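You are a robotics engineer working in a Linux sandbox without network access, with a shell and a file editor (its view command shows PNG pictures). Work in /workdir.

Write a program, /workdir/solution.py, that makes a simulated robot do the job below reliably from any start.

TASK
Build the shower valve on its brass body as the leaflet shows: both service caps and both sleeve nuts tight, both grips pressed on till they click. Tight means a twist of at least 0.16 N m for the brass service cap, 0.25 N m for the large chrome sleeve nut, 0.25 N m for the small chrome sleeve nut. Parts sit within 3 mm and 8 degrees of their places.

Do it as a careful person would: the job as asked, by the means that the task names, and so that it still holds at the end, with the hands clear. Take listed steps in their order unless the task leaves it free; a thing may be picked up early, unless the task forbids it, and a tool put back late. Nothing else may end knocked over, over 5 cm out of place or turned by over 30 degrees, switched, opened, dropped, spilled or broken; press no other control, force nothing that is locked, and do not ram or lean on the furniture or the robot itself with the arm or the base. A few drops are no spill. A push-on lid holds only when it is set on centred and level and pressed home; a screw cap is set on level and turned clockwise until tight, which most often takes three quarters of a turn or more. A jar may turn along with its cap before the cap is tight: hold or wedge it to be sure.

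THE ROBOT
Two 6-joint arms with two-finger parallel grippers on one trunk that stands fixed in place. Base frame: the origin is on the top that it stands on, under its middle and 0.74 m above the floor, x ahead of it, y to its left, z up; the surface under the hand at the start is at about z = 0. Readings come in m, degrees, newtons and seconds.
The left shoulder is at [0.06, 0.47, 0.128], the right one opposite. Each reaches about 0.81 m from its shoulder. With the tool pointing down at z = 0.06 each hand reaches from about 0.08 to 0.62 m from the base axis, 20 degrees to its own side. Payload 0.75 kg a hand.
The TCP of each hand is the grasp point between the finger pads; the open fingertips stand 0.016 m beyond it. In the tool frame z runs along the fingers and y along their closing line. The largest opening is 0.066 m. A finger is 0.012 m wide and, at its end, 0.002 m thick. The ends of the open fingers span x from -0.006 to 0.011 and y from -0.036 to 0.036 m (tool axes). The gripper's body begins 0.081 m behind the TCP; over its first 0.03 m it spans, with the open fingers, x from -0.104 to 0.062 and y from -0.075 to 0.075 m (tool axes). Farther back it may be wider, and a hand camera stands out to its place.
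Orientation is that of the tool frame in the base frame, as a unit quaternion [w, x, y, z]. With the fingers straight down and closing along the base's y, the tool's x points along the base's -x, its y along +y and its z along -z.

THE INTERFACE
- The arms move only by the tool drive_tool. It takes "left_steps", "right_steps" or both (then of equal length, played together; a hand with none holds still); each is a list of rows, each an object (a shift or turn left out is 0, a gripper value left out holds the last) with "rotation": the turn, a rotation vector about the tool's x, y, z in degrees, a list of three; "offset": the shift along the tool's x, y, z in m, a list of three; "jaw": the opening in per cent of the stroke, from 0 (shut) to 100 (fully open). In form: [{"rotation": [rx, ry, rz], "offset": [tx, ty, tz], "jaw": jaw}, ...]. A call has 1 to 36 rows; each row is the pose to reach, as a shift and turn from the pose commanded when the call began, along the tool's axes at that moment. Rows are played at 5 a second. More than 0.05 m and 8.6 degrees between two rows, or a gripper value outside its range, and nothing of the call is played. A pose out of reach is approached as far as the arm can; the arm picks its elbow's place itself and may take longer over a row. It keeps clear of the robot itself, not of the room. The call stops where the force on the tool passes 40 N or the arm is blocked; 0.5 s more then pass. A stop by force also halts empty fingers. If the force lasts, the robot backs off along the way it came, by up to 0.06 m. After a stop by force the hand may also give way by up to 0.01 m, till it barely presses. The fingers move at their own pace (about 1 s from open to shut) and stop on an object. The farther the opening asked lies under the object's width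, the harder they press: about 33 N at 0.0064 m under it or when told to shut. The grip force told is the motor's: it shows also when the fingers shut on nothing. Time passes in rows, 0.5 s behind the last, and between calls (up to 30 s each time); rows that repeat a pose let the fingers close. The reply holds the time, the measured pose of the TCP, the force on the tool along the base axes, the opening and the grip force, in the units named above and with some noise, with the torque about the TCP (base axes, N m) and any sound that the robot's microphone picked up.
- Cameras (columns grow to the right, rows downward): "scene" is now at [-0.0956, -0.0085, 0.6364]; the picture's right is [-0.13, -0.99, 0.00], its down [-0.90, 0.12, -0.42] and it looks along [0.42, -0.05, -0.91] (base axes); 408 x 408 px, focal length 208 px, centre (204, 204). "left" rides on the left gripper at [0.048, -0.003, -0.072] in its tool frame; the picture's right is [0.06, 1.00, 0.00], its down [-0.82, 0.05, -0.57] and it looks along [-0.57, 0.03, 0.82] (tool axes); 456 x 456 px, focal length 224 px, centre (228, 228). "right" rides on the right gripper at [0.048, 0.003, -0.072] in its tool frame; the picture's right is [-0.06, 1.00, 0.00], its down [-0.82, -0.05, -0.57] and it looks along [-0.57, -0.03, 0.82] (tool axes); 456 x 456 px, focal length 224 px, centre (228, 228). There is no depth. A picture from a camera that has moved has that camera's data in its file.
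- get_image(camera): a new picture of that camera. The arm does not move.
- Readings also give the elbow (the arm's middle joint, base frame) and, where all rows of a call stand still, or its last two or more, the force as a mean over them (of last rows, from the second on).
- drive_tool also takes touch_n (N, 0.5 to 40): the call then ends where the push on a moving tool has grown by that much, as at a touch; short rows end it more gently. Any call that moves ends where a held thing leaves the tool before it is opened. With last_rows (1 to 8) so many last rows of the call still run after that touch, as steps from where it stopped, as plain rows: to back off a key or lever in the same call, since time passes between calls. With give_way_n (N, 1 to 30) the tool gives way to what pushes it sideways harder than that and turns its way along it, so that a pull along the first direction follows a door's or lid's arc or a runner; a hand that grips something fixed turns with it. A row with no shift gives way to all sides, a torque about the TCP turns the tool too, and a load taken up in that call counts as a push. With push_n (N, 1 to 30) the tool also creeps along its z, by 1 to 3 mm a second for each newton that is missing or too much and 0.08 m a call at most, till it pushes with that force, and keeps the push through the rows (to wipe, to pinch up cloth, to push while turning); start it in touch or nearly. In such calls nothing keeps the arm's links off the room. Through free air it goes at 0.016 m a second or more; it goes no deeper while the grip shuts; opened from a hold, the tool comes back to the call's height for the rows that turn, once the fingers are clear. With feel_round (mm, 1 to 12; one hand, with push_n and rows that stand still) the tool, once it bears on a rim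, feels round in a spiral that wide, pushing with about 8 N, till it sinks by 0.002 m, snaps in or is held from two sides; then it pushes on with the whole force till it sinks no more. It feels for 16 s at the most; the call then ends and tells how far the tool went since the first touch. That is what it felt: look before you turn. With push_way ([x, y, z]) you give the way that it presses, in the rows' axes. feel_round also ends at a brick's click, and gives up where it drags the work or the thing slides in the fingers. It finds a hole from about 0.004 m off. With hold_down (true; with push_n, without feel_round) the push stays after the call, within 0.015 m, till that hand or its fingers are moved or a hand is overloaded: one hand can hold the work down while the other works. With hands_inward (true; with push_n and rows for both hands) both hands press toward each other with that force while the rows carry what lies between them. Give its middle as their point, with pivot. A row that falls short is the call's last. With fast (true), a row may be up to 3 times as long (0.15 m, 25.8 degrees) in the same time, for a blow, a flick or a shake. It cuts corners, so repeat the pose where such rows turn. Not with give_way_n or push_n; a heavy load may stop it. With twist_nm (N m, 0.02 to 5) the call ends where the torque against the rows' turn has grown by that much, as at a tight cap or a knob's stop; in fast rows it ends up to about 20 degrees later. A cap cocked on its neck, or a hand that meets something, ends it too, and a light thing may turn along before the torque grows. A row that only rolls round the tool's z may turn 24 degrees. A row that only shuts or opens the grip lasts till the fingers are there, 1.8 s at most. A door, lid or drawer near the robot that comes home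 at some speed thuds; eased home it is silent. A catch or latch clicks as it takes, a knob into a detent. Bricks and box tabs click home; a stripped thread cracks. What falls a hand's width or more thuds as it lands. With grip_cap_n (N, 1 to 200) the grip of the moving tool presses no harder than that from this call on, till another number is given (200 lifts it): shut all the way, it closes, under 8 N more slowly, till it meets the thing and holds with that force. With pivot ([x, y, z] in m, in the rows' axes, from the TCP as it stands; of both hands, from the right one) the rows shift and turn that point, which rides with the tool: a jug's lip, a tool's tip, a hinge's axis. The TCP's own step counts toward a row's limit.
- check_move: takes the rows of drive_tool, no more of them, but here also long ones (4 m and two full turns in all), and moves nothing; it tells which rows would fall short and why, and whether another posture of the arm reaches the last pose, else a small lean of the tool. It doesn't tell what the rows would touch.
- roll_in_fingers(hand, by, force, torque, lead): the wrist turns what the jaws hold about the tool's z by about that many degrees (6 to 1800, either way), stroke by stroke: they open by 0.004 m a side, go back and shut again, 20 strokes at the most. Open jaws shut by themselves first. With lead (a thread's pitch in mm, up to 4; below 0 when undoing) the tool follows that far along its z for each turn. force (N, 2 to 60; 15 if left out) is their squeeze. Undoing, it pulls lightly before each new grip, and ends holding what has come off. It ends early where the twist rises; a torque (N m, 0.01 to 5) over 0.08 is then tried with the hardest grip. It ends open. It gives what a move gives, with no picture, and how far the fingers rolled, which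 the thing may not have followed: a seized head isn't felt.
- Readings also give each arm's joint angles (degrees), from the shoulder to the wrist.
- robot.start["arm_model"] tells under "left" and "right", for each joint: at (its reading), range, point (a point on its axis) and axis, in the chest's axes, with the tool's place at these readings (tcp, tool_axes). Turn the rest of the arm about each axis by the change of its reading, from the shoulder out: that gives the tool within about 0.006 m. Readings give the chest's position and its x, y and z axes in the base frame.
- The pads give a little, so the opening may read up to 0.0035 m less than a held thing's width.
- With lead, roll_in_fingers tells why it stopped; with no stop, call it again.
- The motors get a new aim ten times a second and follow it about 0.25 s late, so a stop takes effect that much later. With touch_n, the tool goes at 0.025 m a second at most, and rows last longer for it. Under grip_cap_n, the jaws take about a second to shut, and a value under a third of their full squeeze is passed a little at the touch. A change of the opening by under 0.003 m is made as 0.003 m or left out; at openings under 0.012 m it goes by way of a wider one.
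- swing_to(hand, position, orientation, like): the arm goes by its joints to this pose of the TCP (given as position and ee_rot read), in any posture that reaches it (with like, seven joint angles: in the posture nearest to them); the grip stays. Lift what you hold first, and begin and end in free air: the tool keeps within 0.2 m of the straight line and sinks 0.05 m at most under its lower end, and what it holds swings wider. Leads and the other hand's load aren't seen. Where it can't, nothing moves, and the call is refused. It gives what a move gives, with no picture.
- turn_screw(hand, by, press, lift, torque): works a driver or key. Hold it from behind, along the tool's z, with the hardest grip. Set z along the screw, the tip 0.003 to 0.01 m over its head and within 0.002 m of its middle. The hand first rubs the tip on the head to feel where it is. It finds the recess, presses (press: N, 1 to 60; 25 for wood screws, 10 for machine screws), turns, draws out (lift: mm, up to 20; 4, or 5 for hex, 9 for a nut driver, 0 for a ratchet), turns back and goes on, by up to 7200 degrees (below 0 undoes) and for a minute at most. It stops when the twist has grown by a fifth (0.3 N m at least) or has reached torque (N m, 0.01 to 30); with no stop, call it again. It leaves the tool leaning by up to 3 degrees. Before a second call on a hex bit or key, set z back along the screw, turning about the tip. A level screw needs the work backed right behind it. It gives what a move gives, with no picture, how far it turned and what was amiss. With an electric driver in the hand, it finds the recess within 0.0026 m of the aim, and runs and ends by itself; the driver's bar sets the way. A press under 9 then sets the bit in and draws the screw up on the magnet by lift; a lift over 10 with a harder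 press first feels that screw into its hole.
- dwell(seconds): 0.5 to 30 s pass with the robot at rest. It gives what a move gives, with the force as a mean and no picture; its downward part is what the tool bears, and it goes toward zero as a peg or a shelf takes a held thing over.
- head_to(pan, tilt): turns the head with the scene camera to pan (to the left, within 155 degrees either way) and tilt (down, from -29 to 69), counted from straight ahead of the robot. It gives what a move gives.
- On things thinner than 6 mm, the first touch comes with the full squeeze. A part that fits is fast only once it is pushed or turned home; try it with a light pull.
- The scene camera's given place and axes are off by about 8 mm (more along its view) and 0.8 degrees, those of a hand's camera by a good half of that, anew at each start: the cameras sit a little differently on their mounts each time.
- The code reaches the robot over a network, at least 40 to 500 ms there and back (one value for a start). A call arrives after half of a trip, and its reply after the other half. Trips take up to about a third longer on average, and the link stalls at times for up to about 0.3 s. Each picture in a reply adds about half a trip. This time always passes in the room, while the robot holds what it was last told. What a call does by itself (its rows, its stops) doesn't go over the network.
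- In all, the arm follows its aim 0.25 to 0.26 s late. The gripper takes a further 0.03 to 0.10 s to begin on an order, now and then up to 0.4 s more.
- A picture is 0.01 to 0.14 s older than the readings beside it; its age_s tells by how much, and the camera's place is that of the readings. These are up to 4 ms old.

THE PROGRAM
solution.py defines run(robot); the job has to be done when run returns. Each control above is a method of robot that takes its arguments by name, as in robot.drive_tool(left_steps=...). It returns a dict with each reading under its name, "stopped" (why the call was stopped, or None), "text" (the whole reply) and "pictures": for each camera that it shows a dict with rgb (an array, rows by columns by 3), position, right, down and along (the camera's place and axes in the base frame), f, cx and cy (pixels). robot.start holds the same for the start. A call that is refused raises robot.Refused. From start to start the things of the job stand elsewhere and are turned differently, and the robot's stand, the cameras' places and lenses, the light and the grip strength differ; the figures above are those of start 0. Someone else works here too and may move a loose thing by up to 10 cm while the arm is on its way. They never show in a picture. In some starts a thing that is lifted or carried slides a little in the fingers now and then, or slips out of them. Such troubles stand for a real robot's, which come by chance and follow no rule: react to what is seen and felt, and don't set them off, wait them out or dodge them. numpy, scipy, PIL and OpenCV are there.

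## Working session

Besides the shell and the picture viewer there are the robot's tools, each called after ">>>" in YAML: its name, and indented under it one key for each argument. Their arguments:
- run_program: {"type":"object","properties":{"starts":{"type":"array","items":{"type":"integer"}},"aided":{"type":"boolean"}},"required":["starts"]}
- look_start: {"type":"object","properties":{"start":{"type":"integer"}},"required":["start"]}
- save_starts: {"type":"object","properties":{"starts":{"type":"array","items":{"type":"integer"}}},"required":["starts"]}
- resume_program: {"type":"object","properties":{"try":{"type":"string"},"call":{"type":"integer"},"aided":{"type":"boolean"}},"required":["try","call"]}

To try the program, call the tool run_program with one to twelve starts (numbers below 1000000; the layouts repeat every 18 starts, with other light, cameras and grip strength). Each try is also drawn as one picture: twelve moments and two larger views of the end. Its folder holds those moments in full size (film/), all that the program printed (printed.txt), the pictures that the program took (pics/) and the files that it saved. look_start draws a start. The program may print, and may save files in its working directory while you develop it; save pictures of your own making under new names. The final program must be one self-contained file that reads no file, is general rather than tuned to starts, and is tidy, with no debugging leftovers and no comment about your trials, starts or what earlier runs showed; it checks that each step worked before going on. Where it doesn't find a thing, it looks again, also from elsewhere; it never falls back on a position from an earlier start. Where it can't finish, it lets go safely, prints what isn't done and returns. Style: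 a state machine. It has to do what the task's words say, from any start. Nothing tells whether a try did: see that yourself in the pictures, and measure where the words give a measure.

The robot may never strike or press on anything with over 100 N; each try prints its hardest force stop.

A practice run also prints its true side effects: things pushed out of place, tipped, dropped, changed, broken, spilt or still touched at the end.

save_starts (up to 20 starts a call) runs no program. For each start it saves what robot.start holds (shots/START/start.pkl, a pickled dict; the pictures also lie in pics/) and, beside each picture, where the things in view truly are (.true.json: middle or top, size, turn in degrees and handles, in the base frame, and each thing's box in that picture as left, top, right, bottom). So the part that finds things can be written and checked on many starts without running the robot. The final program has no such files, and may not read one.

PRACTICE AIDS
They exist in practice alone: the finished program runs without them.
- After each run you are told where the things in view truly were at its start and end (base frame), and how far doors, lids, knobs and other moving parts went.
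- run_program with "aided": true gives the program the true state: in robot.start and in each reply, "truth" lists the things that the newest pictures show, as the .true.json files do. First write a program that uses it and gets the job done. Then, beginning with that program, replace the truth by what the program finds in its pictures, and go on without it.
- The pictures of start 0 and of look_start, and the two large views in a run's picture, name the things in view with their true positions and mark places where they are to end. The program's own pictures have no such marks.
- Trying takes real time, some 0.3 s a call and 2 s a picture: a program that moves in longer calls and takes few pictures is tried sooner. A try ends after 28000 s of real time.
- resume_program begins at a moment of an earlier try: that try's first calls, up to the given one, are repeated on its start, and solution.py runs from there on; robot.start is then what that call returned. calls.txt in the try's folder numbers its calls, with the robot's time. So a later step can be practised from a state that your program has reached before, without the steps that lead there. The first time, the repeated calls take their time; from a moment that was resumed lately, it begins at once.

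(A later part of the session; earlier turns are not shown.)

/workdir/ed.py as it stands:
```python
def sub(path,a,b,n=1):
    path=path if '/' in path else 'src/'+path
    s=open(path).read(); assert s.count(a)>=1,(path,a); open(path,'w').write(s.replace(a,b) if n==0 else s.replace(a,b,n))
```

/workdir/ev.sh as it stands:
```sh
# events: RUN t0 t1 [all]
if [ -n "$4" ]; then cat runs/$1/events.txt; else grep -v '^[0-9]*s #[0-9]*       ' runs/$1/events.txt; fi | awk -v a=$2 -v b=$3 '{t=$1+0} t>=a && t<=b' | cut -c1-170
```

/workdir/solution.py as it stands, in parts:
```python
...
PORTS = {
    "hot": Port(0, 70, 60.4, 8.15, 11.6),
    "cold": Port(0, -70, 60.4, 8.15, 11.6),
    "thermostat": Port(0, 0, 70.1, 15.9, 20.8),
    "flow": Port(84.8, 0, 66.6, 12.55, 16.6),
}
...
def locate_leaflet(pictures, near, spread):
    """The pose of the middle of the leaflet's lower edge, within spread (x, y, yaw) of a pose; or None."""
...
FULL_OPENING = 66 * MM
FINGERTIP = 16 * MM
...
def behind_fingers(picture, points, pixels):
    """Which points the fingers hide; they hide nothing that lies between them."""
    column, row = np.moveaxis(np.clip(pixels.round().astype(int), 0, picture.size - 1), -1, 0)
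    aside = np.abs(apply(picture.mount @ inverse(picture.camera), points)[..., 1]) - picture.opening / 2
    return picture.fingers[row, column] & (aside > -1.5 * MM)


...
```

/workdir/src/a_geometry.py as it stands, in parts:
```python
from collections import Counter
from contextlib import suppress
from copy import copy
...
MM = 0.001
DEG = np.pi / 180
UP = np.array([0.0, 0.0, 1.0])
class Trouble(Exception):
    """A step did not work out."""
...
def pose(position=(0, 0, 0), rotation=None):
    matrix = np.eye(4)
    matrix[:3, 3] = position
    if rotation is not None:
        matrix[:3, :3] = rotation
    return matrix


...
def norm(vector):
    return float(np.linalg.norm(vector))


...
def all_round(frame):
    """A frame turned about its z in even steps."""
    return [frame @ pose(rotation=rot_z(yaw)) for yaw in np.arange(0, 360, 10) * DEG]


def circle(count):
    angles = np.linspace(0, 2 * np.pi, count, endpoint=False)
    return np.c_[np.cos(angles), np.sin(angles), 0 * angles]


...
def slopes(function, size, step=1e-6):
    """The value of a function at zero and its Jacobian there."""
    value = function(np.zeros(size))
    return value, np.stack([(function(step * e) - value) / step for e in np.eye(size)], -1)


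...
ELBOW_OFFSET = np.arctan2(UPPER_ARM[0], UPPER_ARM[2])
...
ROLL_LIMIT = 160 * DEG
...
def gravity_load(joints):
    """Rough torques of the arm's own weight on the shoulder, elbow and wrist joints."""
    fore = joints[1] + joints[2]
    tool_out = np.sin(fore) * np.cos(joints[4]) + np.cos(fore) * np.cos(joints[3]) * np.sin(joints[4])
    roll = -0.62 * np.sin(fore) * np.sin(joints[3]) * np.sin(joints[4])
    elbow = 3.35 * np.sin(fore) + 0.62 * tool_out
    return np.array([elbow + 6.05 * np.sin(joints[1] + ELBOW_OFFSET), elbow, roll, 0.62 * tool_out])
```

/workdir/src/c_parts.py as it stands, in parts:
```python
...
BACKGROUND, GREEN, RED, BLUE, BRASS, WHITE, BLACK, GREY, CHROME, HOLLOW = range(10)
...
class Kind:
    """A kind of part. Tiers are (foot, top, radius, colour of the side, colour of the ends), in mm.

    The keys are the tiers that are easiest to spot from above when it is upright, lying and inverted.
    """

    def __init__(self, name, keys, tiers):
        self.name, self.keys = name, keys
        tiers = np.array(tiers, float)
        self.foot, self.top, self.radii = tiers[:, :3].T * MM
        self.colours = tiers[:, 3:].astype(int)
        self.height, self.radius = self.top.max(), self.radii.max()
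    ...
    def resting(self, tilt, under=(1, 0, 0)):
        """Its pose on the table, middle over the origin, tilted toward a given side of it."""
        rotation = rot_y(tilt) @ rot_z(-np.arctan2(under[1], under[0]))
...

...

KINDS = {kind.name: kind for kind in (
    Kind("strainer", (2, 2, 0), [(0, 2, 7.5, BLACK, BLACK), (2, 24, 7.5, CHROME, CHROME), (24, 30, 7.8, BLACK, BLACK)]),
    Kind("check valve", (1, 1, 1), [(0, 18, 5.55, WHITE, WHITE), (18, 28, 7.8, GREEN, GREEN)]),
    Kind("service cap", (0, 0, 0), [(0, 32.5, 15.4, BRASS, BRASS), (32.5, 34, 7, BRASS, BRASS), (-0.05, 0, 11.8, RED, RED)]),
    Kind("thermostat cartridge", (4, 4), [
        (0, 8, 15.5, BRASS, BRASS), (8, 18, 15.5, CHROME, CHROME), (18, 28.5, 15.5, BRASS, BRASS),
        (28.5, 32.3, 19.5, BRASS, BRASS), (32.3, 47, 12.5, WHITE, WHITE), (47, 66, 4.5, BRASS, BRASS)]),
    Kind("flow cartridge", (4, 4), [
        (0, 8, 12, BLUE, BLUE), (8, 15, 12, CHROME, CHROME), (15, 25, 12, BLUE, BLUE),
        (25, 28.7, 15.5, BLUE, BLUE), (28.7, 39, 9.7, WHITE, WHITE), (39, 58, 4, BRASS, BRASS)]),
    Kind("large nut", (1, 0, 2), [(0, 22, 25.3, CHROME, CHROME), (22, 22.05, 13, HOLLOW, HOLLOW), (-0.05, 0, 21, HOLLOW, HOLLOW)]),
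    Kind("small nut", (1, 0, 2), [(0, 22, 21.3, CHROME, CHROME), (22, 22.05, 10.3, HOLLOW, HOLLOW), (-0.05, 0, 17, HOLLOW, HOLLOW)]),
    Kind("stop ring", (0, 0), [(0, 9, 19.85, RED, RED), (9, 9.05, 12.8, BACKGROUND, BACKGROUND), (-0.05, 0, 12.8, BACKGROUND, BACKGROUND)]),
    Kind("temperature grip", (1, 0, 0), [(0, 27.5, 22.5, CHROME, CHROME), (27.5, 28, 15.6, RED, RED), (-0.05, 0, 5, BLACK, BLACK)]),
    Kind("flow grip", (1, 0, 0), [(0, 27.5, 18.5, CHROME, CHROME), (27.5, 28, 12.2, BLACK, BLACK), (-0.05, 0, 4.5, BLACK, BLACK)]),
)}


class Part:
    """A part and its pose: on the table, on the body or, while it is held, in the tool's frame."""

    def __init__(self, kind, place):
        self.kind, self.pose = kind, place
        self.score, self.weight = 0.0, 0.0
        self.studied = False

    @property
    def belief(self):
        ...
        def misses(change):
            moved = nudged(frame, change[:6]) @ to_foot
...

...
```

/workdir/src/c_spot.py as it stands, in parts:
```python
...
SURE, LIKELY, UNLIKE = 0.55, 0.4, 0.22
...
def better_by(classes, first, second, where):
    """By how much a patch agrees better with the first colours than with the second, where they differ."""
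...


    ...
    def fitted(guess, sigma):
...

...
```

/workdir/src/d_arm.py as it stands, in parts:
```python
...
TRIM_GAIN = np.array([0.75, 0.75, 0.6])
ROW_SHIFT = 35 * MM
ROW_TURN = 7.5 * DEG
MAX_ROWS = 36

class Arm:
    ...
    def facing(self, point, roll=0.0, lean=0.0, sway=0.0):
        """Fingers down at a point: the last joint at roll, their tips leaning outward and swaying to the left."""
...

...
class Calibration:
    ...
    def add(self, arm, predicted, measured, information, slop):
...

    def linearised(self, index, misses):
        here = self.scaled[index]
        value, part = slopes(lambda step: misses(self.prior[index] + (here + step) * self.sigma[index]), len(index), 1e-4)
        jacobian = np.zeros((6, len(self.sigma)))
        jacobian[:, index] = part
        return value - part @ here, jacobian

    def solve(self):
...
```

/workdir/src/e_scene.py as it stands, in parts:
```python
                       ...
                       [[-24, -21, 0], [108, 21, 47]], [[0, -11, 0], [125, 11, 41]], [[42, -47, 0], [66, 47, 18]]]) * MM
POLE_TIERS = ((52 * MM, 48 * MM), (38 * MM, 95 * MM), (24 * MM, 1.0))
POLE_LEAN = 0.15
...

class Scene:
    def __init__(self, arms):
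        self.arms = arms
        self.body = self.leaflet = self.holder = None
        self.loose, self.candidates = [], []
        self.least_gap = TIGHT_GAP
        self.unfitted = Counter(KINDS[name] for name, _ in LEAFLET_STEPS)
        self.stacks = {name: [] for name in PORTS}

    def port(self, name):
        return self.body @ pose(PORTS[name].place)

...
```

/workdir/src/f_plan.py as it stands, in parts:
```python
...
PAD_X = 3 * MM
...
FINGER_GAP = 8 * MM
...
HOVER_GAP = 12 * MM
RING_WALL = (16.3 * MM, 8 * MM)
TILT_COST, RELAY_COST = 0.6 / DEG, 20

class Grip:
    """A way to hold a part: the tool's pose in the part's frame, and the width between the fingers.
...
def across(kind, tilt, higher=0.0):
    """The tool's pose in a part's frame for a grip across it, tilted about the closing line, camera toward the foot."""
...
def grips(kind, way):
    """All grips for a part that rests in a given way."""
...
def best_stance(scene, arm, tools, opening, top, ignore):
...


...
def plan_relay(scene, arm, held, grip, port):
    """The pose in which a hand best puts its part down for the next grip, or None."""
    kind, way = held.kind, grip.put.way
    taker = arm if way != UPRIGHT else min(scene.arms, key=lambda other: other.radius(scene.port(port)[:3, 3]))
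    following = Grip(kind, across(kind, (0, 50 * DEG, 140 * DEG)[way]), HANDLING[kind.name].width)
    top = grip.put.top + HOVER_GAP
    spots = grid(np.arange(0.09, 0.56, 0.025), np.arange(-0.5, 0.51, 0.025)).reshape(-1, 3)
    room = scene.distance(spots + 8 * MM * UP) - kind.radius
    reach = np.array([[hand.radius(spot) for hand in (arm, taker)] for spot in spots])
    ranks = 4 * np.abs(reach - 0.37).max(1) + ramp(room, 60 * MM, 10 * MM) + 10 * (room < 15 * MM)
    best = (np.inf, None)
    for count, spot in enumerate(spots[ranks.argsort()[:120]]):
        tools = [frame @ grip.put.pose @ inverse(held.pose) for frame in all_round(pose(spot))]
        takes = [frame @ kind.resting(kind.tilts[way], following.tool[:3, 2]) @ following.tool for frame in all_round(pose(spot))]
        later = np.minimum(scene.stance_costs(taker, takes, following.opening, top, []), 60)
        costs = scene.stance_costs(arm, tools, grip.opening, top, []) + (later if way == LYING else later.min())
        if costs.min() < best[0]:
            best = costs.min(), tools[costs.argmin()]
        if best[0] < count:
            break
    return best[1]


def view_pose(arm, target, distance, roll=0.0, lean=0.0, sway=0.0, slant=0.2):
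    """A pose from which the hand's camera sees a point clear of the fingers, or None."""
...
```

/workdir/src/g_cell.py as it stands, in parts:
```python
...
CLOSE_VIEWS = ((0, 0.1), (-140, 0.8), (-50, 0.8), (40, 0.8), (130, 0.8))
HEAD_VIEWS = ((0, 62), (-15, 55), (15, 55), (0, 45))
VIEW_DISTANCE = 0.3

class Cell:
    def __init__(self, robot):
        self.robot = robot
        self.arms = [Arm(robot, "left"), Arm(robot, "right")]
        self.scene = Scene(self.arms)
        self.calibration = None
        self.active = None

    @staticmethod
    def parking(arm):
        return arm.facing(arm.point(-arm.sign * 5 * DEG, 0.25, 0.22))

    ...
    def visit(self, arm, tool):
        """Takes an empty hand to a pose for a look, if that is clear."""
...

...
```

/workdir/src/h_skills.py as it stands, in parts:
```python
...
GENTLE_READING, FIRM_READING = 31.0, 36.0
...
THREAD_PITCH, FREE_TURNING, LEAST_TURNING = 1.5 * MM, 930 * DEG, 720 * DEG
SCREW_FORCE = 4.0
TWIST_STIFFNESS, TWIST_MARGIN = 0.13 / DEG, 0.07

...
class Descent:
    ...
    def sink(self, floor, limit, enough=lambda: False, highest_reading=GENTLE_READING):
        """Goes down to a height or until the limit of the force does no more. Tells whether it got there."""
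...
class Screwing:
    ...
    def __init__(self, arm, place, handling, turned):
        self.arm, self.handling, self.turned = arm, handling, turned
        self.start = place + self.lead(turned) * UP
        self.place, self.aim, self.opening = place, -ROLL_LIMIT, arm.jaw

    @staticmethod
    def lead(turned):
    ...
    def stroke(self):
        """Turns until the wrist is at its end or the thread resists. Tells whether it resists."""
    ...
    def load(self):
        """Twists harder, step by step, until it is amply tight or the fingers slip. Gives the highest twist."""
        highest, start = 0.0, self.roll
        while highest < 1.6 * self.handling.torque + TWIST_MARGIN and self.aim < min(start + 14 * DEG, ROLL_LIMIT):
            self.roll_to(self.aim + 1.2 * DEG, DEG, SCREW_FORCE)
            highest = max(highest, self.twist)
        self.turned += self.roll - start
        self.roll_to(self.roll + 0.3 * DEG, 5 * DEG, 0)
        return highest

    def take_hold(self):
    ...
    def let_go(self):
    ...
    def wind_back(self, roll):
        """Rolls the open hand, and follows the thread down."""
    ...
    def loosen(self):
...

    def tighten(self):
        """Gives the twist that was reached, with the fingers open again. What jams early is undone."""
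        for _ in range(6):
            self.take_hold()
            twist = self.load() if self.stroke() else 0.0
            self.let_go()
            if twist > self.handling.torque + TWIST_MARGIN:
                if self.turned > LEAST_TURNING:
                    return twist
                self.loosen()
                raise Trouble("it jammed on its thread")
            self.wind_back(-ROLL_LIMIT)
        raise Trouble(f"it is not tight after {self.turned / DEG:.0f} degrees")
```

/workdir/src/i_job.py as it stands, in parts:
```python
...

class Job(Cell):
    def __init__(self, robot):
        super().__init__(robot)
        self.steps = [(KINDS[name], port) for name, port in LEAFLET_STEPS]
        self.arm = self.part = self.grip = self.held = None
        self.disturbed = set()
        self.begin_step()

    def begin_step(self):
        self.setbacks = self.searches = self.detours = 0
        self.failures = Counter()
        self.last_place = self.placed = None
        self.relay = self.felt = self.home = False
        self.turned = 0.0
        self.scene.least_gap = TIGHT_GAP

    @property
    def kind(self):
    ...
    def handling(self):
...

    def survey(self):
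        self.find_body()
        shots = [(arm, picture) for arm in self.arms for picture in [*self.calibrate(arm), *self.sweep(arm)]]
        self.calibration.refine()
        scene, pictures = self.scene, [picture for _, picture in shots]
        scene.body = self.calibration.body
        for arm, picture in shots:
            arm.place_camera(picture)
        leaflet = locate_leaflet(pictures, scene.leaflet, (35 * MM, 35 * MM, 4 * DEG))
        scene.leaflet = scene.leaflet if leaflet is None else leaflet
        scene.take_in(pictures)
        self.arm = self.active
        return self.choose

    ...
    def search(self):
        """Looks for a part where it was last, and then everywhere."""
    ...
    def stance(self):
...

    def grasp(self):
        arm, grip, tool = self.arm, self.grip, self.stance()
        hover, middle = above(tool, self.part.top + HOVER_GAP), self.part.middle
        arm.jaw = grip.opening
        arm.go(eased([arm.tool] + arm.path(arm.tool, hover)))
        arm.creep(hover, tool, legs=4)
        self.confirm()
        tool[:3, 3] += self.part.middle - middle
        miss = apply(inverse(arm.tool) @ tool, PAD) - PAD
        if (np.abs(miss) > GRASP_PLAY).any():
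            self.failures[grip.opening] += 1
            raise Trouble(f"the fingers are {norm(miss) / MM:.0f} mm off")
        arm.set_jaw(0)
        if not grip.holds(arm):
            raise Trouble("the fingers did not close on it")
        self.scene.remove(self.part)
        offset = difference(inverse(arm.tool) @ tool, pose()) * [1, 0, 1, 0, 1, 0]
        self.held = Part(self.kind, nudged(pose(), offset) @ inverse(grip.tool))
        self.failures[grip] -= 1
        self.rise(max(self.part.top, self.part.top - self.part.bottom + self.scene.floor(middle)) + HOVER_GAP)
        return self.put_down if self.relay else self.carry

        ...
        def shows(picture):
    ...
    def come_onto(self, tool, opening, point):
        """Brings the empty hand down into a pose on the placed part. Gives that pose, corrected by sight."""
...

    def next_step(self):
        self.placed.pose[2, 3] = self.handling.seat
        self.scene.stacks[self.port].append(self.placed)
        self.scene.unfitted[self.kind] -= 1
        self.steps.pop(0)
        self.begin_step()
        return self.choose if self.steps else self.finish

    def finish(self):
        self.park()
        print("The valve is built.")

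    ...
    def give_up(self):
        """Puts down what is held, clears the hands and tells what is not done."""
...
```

```bash
cd /workdir; grep -l -i crack runs/02*/events.txt; python3 - <<'E'
from ed import sub
sub('h_skills.py','''        self.place, self.aim, self.opening = place, -ROLL_LIMIT, arm.jaw
''','''        self.place, self.aim, self.opening = place, -ROLL_LIMIT, arm.jaw
        self.enough, self.ample = handling.torque + TWIST_MARGIN, 1.6 * handling.torque + TWIST_MARGIN
''')
sub('h_skills.py','while highest < 1.6 * self.handling.torque + TWIST_MARGIN and self.aim < min(start + 14 * DEG, ROLL_LIMIT):','while highest < self.ample and self.aim < min(start + 22 * DEG, ROLL_LIMIT):')
s=open('src/h_skills.py').read(); i=s.index('    def tighten(self):')
open('src/h_skills.py','w').write(s[:i]+'''    def tighten(self):
        """Screws until the twist is ample, or has been enough in two holds, and gives it. What jams early is undone."""
        twists = []
        while len(twists) < MAX_STROKES and max(twists, default=0) < self.ample and sum(t > self.enough for t in twists) < 2:
            if twists:
                self.wind_back(-ROLL_LIMIT)
            self.take_hold()
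            twists.append(self.load() if self.stroke() else 0.0)
            self.let_go()
        if max(twists) < self.enough:
            raise Trouble(f"it is not tight after {self.turned / DEG:.0f} degrees")
        if self.turned < LEAST_TURNING:
            self.loosen()
            raise Trouble("it jammed on its thread")
        return max(twists)
''')
sub('h_skills.py','SCREW_FORCE = 4.0\n','SCREW_FORCE, MAX_STROKES = 4.0, 7\n')
E
cat > unused.py <<'E'
import ast,sys,re
s=open(sys.argv[1]).read(); t=ast.parse(s)
defs=set()
for n in ast.walk(t):
    if isinstance(n,(ast.FunctionDef,ast.ClassDef)): defs.add(n.name)
    if isinstance(n,ast.Name) and isinstance(n.ctx,ast.Store): defs.add(n.id)
    if isinstance(n,ast.Attribute) and isinstance(n.ctx,ast.Store): defs.add(n.attr)
    if isinstance(n,ast.alias): defs.add(n.asname or n.name)
    if isinstance(n,ast.arg): defs.add(n.arg)
used={n.id for n in ast.walk(t) if isinstance(n,ast.Name) and isinstance(n.ctx,ast.Load)}|{n.attr for n in ast.walk(t) if isinstance(n,ast.Attribute) and isinstance(n.ctx,ast.Load)}
print('unused',sorted(defs-used))
for f in ast.walk(t):
    if isinstance(f,ast.FunctionDef):
        st={n.id for n in ast.walk(f) if isinstance(n,ast.Name) and isinstance(n.ctx,ast.Store)}|{a.arg for a in f.args.args}
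        ld={n.id for n in ast.walk(f) if isinstance(n,ast.Name) and isinstance(n.ctx,ast.Load)}
        if st-ld-{'_','self'}: print(f.name,st-ld-{'_'})
print(len(s.split('\n')),'lines; over 120:',sum(len(l)>120 for l in s.split('\n')))
E
cat src/[a-z]_*.py > v/all.py; python3 unused.py v/all.py; grep -n '.\{121,\}' src/[a-z]_*.py
```

```text
unused ['_']
locate_leaflet {'score'}
2221 lines; over 120: 29
src/c_parts.py:25:        self.rims = np.vstack([radius * circle(16) + level * UP for foot, top, radius in zip(self.foot, self.top, self.radii)
src/c_parts.py:61:    Kind("service cap", (0, 0, 0), [(0, 32.5, 15.4, BRASS, BRASS), (32.5, 34, 7, BRASS, BRASS), (-0.05, 0, 11.8, RED, RED)]),
src/c_parts.py:68:    Kind("large nut", (1, 0, 2), [(0, 22, 25.3, CHROME, CHROME), (22, 22.05, 13, HOLLOW, HOLLOW), (-0.05, 0, 21, HOLLOW, HOLLOW)]),
src/c_parts.py:69:    Kind("small nut", (1, 0, 2), [(0, 22, 21.3, CHROME, CHROME), (22, 22.05, 10.3, HOLLOW, HOLLOW), (-0.05, 0, 17, HOLLOW, HOLLOW)]),
src/c_parts.py:70:    Kind("stop ring", (0, 0), [(0, 9, 19.85, RED, RED), (9, 9.05, 12.8, BACKGROUND, BACKGROUND), (-0.05, 0, 12.8, BACKGROUND, BACKGROUND)]),
src/c_parts.py:71:    Kind("temperature grip", (1, 0, 0), [(0, 27.5, 22.5, CHROME, CHROME), (27.5, 28, 15.6, RED, RED), (-0.05, 0, 5, BLACK, BLACK)]),
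src/c_parts.py:72:    Kind("flow grip", (1, 0, 0), [(0, 27.5, 18.5, CHROME, CHROME), (27.5, 28, 12.2, BLACK, BLACK), (-0.05, 0, 4.5, BLACK, BLACK)]),
src/c_spot.py:24:    visible = picture.shows(pixels, 0) & ~behind_fingers(picture, eye + rays * np.minimum(distance, 1)[..., None], pixels)
src/c_spot.py:53:    return better_by(classes, colours, behind, visible & (distance < depths.min(0)) & ~np.isin(colours, (BACKGROUND, GREY)))
src/c_spot.py:98:    """The part as several pictures show it: standing or lying, either way round or, if that is clearly better, askew."""
src/d_arm.py:163:            count = int(np.ceil(max(norm(change[:3]) / 0.048, norm(change[3:]) / ((23 if only_rolls else 8.3) * DEG), 1e-6)))
src/d_arm.py:276:        value, part = slopes(lambda step: misses(self.prior[index] + (here + step) * self.sigma[index]), len(index), 1e-4)
src/d_arm.py:286:            self.scaled = -np.linalg.solve(rows.T @ rows + np.eye(len(self.sigma)), rows.T @ (values * weights[:, None]).ravel())
src/e_scene.py:7:FINGER_SECTIONS = np.array([[-81, -35, 28, 8, 42], [-50, -27, 22, 5, 33], [-9, -10, 14, 0, 13.5], [16, -1, 10, 0, 2.5]]) * MM
src/e_scene.py:70:        return [name for name in PORTS if norm((self.port(name)[:3, 3] - part.middle)[:2]) < 12 * MM and part.bottom > 30 * MM]
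src/e_scene.py:118:        ranked = sorted((part for part in self.candidates if part.belief > UNLIKE), key=lambda part: -part.belief - 0.2 * part.studied)
src/e_scene.py:163:        socket = Kind(name, (), [(0, rim, port.outer / MM, BRASS, BRASS), (rim, rim + 0.05, port.bore / MM, BLACK, BLACK)])
src/f_plan.py:96:                found += [Grip(kind, pose([0, side * RING_WALL[0], 0]) @ across(kind, tilt), RING_WALL[1], cost + 15, 5 * MM)
src/f_plan.py:100:        found += [Grip(kind, across(kind, sign * tilt * DEG), width, cost + 15 * (sign < 0), kind.radius - width / 2 + gap)
src/f_plan.py:104:        found.append(Grip(kind, pose(kind.height / 2 * UP - endwise @ [PAD_X, 0, FINGERTIP - 3 * MM], endwise), kind.height, 50))
src/f_plan.py:154:    choices = [(grip.cost + 70 * grip.put.way + 10 * (failures[grip] + failures[grip.opening]), grip) for grip in grips(part.kind, part.way)]
src/f_plan.py:177:        takes = [frame @ kind.resting(kind.tilts[way], following.tool[:3, 2]) @ following.tool for frame in all_round(pose(spot))]
src/g_cell.py:11:TABLE_VIEWS = ((85, 0.36, -5), (58, 0.5, 10), (42, 0.34, -5), (25, 0.46, 5), (0, 0.38, 0), (5, 0.17, -18), (65, 0.17, -18))
src/g_cell.py:61:            leaflet = None if body is None else locate_leaflet([picture], body @ pose([0.28, 0, 0]), (0.12, 0.25, 12 * DEG))
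src/g_cell.py:83:            if self.visit(arm, view_pose(arm, middle, distance, *np.array([arm.sign * roll, lean, arm.sign * sway]) * DEG)):
src/h_skills.py:173:        while len(twists) < MAX_STROKES and max(twists, default=0) < self.ample and sum(t > self.enough for t in twists) < 2:
src/i_job.py:273:        _, tool, self.arm = min(((*best_stance(self.scene, arm, tools, handling.push_opening, part.top + HOVER_GAP, [self.port]), arm)
src/i_job.py:284:        descent.sink(seated - 8 * MM, handling.push_force + 3, self.clicked if handling.clicks else firmly_seated, FIRM_READING)
src/i_job.py:299:        tool = self.come_onto(arm.facing(place, -ROLL_LIMIT), min(handling.width + 2 * FINGER_GAP, FULL_OPENING), np.zeros(3))
```

```bash
cd /workdir; tar czf bak/src_028.tgz src; python3 - <<'E'
from ed import sub
# ---- a_geometry
sub('a_geometry.py','from collections import Counter\n','''"""Builds the shower valve on its brass body with two arms, in the order of the leaflet.

The job is a state machine (class Job). After a survey, which finds the body and the loose parts and
calibrates both arms on the body's board, each part goes through these states:

    choose -> approach -> grasp -> carry -> set_on -> inspect -> (press | tighten) -> next_step

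A part that has fallen over, or that no hand can both take and fit, goes through put_down and is chosen
anew. One that is not where it was goes through search. Any setback leads to recover, and too many of
them to give_up.
"""

from collections import Counter
''')
sub('a_geometry.py','''    return np.array([elbow + 6.05 * np.sin(joints[1] + ELBOW_OFFSET), elbow, roll, 0.62 * tool_out])

''','''    return np.array([elbow + 6.05 * np.sin(joints[1] + ELBOW_OFFSET), elbow, roll, 0.62 * tool_out])
''')
# ---- c_parts
sub('c_parts.py','''        self.rims = np.vstack([radius * circle(16) + level * UP for foot, top, radius in zip(self.foot, self.top, self.radii)
                               for level in (foot, top) if top - foot > 0.1 * MM])''','''        self.rims = np.vstack([radius * circle(16) + level * UP for foot, top, radius in tiers[:, :3] * MM
                               for level in (foot, top) if top - foot > 0.1 * MM])''')
s=open('src/c_parts.py').read(); i=s.index('KINDS = {'); j=s.index('class Part:')
open('src/c_parts.py','w').write(s[:i]+'''KINDS = {kind.name: kind for kind in (
    Kind("strainer", (2, 2, 0), [
        (0, 2, 7.5, BLACK, BLACK), (2, 24, 7.5, CHROME, CHROME), (24, 30, 7.8, BLACK, BLACK)]),
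    Kind("check valve", (1, 1, 1), [
        (0, 18, 5.55, WHITE, WHITE), (18, 28, 7.8, GREEN, GREEN)]),
    Kind("service cap", (0, 0, 0), [
        (0, 32.5, 15.4, BRASS, BRASS), (32.5, 34, 7, BRASS, BRASS), (-0.05, 0, 11.8, RED, RED)]),
    Kind("thermostat cartridge", (4, 4), [
        (0, 8, 15.5, BRASS, BRASS), (8, 18, 15.5, CHROME, CHROME), (18, 28.5, 15.5, BRASS, BRASS),
        (28.5, 32.3, 19.5, BRASS, BRASS), (32.3, 47, 12.5, WHITE, WHITE), (47, 66, 4.5, BRASS, BRASS)]),
    Kind("flow cartridge", (4, 4), [
        (0, 8, 12, BLUE, BLUE), (8, 15, 12, CHROME, CHROME), (15, 25, 12, BLUE, BLUE),
        (25, 28.7, 15.5, BLUE, BLUE), (28.7, 39, 9.7, WHITE, WHITE), (39, 58, 4, BRASS, BRASS)]),
    Kind("large nut", (1, 0, 2), [
        (0, 22, 25.3, CHROME, CHROME), (22, 22.05, 13, HOLLOW, HOLLOW), (-0.05, 0, 21, HOLLOW, HOLLOW)]),
    Kind("small nut", (1, 0, 2), [
        (0, 22, 21.3, CHROME, CHROME), (22, 22.05, 10.3, HOLLOW, HOLLOW), (-0.05, 0, 17, HOLLOW, HOLLOW)]),
    Kind("stop ring", (0, 0), [
        (0, 9, 19.85, RED, RED), (9, 9.05, 12.8, BACKGROUND, BACKGROUND), (-0.05, 0, 12.8, BACKGROUND, BACKGROUND)]),
    Kind("temperature grip", (1, 0, 0), [
        (0, 27.5, 22.5, CHROME, CHROME), (27.5, 28, 15.6, RED, RED), (-0.05, 0, 5, BLACK, BLACK)]),
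    Kind("flow grip", (1, 0, 0), [
        (0, 27.5, 18.5, CHROME, CHROME), (27.5, 28, 12.2, BLACK, BLACK), (-0.05, 0, 4.5, BLACK, BLACK)]),
)}


'''+s[j:])
sub('c_parts.py','''    The keys are the tiers that are easiest''','''    A hole is a very thin tier in the colour that shows in it.
    The keys are the tiers that are easiest''')
# ---- c_spot
sub('c_spot.py','''    visible = picture.shows(pixels, 0) & ~behind_fingers(picture, eye + rays * np.minimum(distance, 1)[..., None], pixels)
''','''    points = eye + rays * np.minimum(distance, 1)[..., None]
    visible = picture.shows(pixels, 0) & ~behind_fingers(picture, points, pixels)
''')
sub('c_spot.py','''    return better_by(classes, colours, behind, visible & (distance < depths.min(0)) & ~np.isin(colours, (BACKGROUND, GREY)))
''','''    in_front = (distance < depths.min(0)) & ~np.isin(colours, (BACKGROUND, GREY))
    return better_by(classes, colours, behind, visible & in_front)
''')
sub('c_spot.py','standing or lying, either way round or, if that is clearly better, askew.','standing or lying, either way round, or clearly askew.')
# ---- d_arm
sub('d_arm.py','''            count = int(np.ceil(max(norm(change[:3]) / 0.048, norm(change[3:]) / ((23 if only_rolls else 8.3) * DEG), 1e-6)))
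''','''            most_turn = MOST_ROW_ROLL if only_rolls else MOST_ROW_TURN
            count = int(np.ceil(max(norm(change[:3]) / MOST_ROW_SHIFT, norm(change[3:]) / most_turn, 1e-6)))
''')
sub('d_arm.py','''ROW_SHIFT = 35 * MM
ROW_TURN = 7.5 * DEG
''','''ROW_SHIFT, ROW_TURN = 35 * MM, 7.5 * DEG
MOST_ROW_SHIFT, MOST_ROW_TURN, MOST_ROW_ROLL = 48 * MM, 8.3 * DEG, 23 * DEG
''')
sub('d_arm.py','''        here = self.scaled[index]
        value, part = slopes(lambda step: misses(self.prior[index] + (here + step) * self.sigma[index]), len(index), 1e-4)
''','''        here, prior, sigma = self.scaled[index], self.prior[index], self.sigma[index]
        value, part = slopes(lambda step: misses(prior + (here + step) * sigma), len(index), 1e-4)
''')
sub('d_arm.py','''            self.scaled = -np.linalg.solve(rows.T @ rows + np.eye(len(self.sigma)), rows.T @ (values * weights[:, None]).ravel())
''','''            misses = (values * weights[:, None]).ravel()
            self.scaled = -np.linalg.solve(rows.T @ rows + np.eye(len(self.sigma)), rows.T @ misses)
''')
# ---- e_scene
sub('e_scene.py','''FINGER_SECTIONS = np.array([[-81, -35, 28, 8, 42], [-50, -27, 22, 5, 33], [-9, -10, 14, 0, 13.5], [16, -1, 10, 0, 2.5]]) * MM
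''','''# A finger's cross sections in the tool's frame: z, back and front in x, inside and outside from its pad.
FINGER_SECTIONS = np.array([[-81, -35, 28, 8, 42], [-50, -27, 22, 5, 33],
                            [-9, -10, 14, 0, 13.5], [16, -1, 10, 0, 2.5]]) * MM
''')
sub('e_scene.py','''POLE_TIERS = (''','''# The robot's own pole and the feet of its arms, as radius and top of each tier.
POLE_TIERS = (''')
sub('e_scene.py','''        return [name for name in PORTS if norm((self.port(name)[:3, 3] - part.middle)[:2]) < 12 * MM and part.bottom > 30 * MM]
''','''        return [name for name in PORTS
                if norm((self.port(name)[:3, 3] - part.middle)[:2]) < 12 * MM and part.bottom > 30 * MM]
''')
sub('e_scene.py','''        ranked = sorted((part for part in self.candidates if part.belief > UNLIKE), key=lambda part: -part.belief - 0.2 * part.studied)
''','''        ranked = sorted((part for part in self.candidates if part.belief > UNLIKE),
                        key=lambda part: -part.belief - 0.2 * part.studied)
''')
sub('e_scene.py','''        socket = Kind(name, (), [(0, rim, port.outer / MM, BRASS, BRASS), (rim, rim + 0.05, port.bore / MM, BLACK, BLACK)])
''','''        socket = Kind(name, (), [(0, rim, port.outer / MM, BRASS, BRASS),
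                                 (rim, rim + 0.05, port.bore / MM, BLACK, BLACK)])
''')
sub('e_scene.py','''class Scene:
''','''class Scene:
    """The body, the leaflet, the holder, the loose parts and the parts that are fitted on each port."""

''')
# ---- f_plan
sub('f_plan.py','''                found += [Grip(kind, pose([0, side * RING_WALL[0], 0]) @ across(kind, tilt), RING_WALL[1], cost + 15, 5 * MM)
                          for side in (-1, 1)]
''','''                walls = [pose([0, side * RING_WALL_RADIUS, 0]) @ across(kind, tilt) for side in (-1, 1)]
                found += [Grip(kind, tool, RING_WALL_WIDTH, cost + 15, 5 * MM) for tool in walls]
''')
sub('f_plan.py','RING_WALL = (16.3 * MM, 8 * MM)','RING_WALL_RADIUS, RING_WALL_WIDTH = 16.3 * MM, 8 * MM')
sub('f_plan.py','''        found += [Grip(kind, across(kind, sign * tilt * DEG), width, cost + 15 * (sign < 0), kind.radius - width / 2 + gap)
''','''        overhang = kind.radius - width / 2
        found += [Grip(kind, across(kind, sign * tilt * DEG), width, cost + 15 * (sign < 0), overhang + gap)
''')
sub('f_plan.py','''        found.append(Grip(kind, pose(kind.height / 2 * UP - endwise @ [PAD_X, 0, FINGERTIP - 3 * MM], endwise), kind.height, 50))
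''','''        tool = pose(kind.height / 2 * UP - endwise @ [PAD_X, 0, FINGERTIP - 3 * MM], endwise)
        found.append(Grip(kind, tool, kind.height, 50))
''')
sub('f_plan.py','''    choices = [(grip.cost + 70 * grip.put.way + 10 * (failures[grip] + failures[grip.opening]), grip) for grip in grips(part.kind, part.way)]
''','''    choices = [(grip.cost + WAY_COST * grip.put.way + FAILURE_COST * (failures[grip] + failures[grip.opening]), grip)
               for grip in grips(part.kind, part.way)]
''')
sub('f_plan.py','TILT_COST, RELAY_COST = 0.6 / DEG, 20','TILT_COST, RELAY_COST, WAY_COST, FAILURE_COST = 0.6 / DEG, 20, 70, 10')
sub('f_plan.py','''        takes = [frame @ kind.resting(kind.tilts[way], following.tool[:3, 2]) @ following.tool for frame in all_round(pose(spot))]
''','''        takes = [frame @ taking for frame in all_round(pose(spot))]
''')
sub('f_plan.py','''    top = grip.put.top + HOVER_GAP
    spots''','''    taking = kind.resting(kind.tilts[way], following.tool[:3, 2]) @ following.tool
    top = grip.put.top + HOVER_GAP
    spots''')
# ---- g_cell
sub('g_cell.py','''(25, 0.46, 5), (0, 0.38, 0), (5, 0.17, -18)''','''(25, 0.46, 5),
               (0, 0.38, 0), (5, 0.17, -18)''')
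sub('g_cell.py','HEAD_VIEWS = (','# Pan and tilt in degrees.\nHEAD_VIEWS = (')
sub('g_cell.py','''            leaflet = None if body is None else locate_leaflet([picture], body @ pose([0.28, 0, 0]), (0.12, 0.25, 12 * DEG))
''','''            if body is None:
                continue
            leaflet = locate_leaflet([picture], body @ pose([0.28, 0, 0]), (0.12, 0.25, 12 * DEG))
''')
sub('g_cell.py','''            if self.visit(arm, view_pose(arm, middle, distance, *np.array([arm.sign * roll, lean, arm.sign * sway]) * DEG)):
''','''            angles = np.array([arm.sign * roll, lean, arm.sign * sway]) * DEG
            if self.visit(arm, view_pose(arm, middle, distance, *angles)):
''')
sub('g_cell.py','''class Cell:
''','''class Cell:
    """Both arms and the scene. One hand works at a time, the active one, while the other is parked."""

''')
# ---- h_skills
sub('h_skills.py','''        while len(twists) < MAX_STROKES and max(twists, default=0) < self.ample and sum(t > self.enough for t in twists) < 2:
            if twists:
                self.wind_back(-ROLL_LIMIT)
            self.take_hold()
            twists.append(self.load() if self.stroke() else 0.0)
            self.let_go()
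''','''        for _ in range(MAX_STROKES):
            if twists:
                self.wind_back(-ROLL_LIMIT)
            self.take_hold()
            twists.append(self.load() if self.stroke() else 0.0)
            self.let_go()
            if twists[-1] > self.ample or sum(twist > self.enough for twist in twists) >= 2:
                break
''')
# ---- i_job
sub('i_job.py','''        _, tool, self.arm = min(((*best_stance(self.scene, arm, tools, handling.push_opening, part.top + HOVER_GAP, [self.port]), arm)
                                 for arm in self.arms), key=lambda stance: stance[0])
''','''        stances = [(*best_stance(self.scene, arm, tools, handling.push_opening, part.top + HOVER_GAP, [self.port]), arm)
                   for arm in self.arms]
        _, tool, self.arm = min(stances, key=lambda stance: stance[0])
''')
sub('i_job.py','''        descent.sink(seated - 8 * MM, handling.push_force + 3, self.clicked if handling.clicks else firmly_seated, FIRM_READING)
''','''        enough = self.clicked if handling.clicks else firmly_seated
        descent.sink(seated - 8 * MM, handling.push_force + 3, enough, FIRM_READING)
''')
sub('i_job.py','''        tool = self.come_onto(arm.facing(place, -ROLL_LIMIT), min(handling.width + 2 * FINGER_GAP, FULL_OPENING), np.zeros(3))
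''','''        opening = min(handling.width + 2 * FINGER_GAP, FULL_OPENING)
        tool = self.come_onto(arm.facing(place, -ROLL_LIMIT), opening, np.zeros(3))
''')
sub('i_job.py','''class Job(Cell):
''','''class Job(Cell):
    """The steps that are left, and what is known of the first of them.

    Its part is called part while it is loose, held while it is in the hand and placed once it is on its port.
    It is felt if the hand felt it go on, and home if it needs no more pressing. Parts of a disturbed kind have
    been moved or dropped, and may lie any way round.
    """

''')
sub('i_job.py','''    def survey(self):
''','''    def survey(self):
        """Finds the body, calibrates both arms on it and looks over the whole table."""
''')
sub('i_job.py','''    def grasp(self):
''','''    def grasp(self):
        """Lowers the fingers round the part, checks in a picture that it is between them, grips and lifts it."""
''')
sub('i_job.py','''    def next_step(self):
''','''    def next_step(self):
        """Books the part as fitted."""
''')
sub('i_job.py','''    def finish(self):
''','''    def finish(self):
        """Takes the hands clear of the valve."""
''')
E
cat > mkfinal.sh <<'E'
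cd /workdir; python3 - <<'P'
import glob
parts=[open(f).read().strip('\n') for f in sorted(glob.glob('src/[a-z]_*.py'))]
open('solution.py','w').write('\n\n\n'.join(parts)+'\n')
P
python3 -m py_compile solution.py; python3 unused.py solution.py
E
sh mkfinal.sh; grep -n '.\{121,\}' solution.py; grep -n -i -E 'start [0-9]|trial|run [0-9]|debug|truth|open\(|pickle' solution.py
```

```text
unused ['_']
locate_leaflet {'score'}
2281 lines; over 120: 0
```

```bash
cd /workdir; cp solution.py bak/solution_029.py
```

```text
(no output)
```

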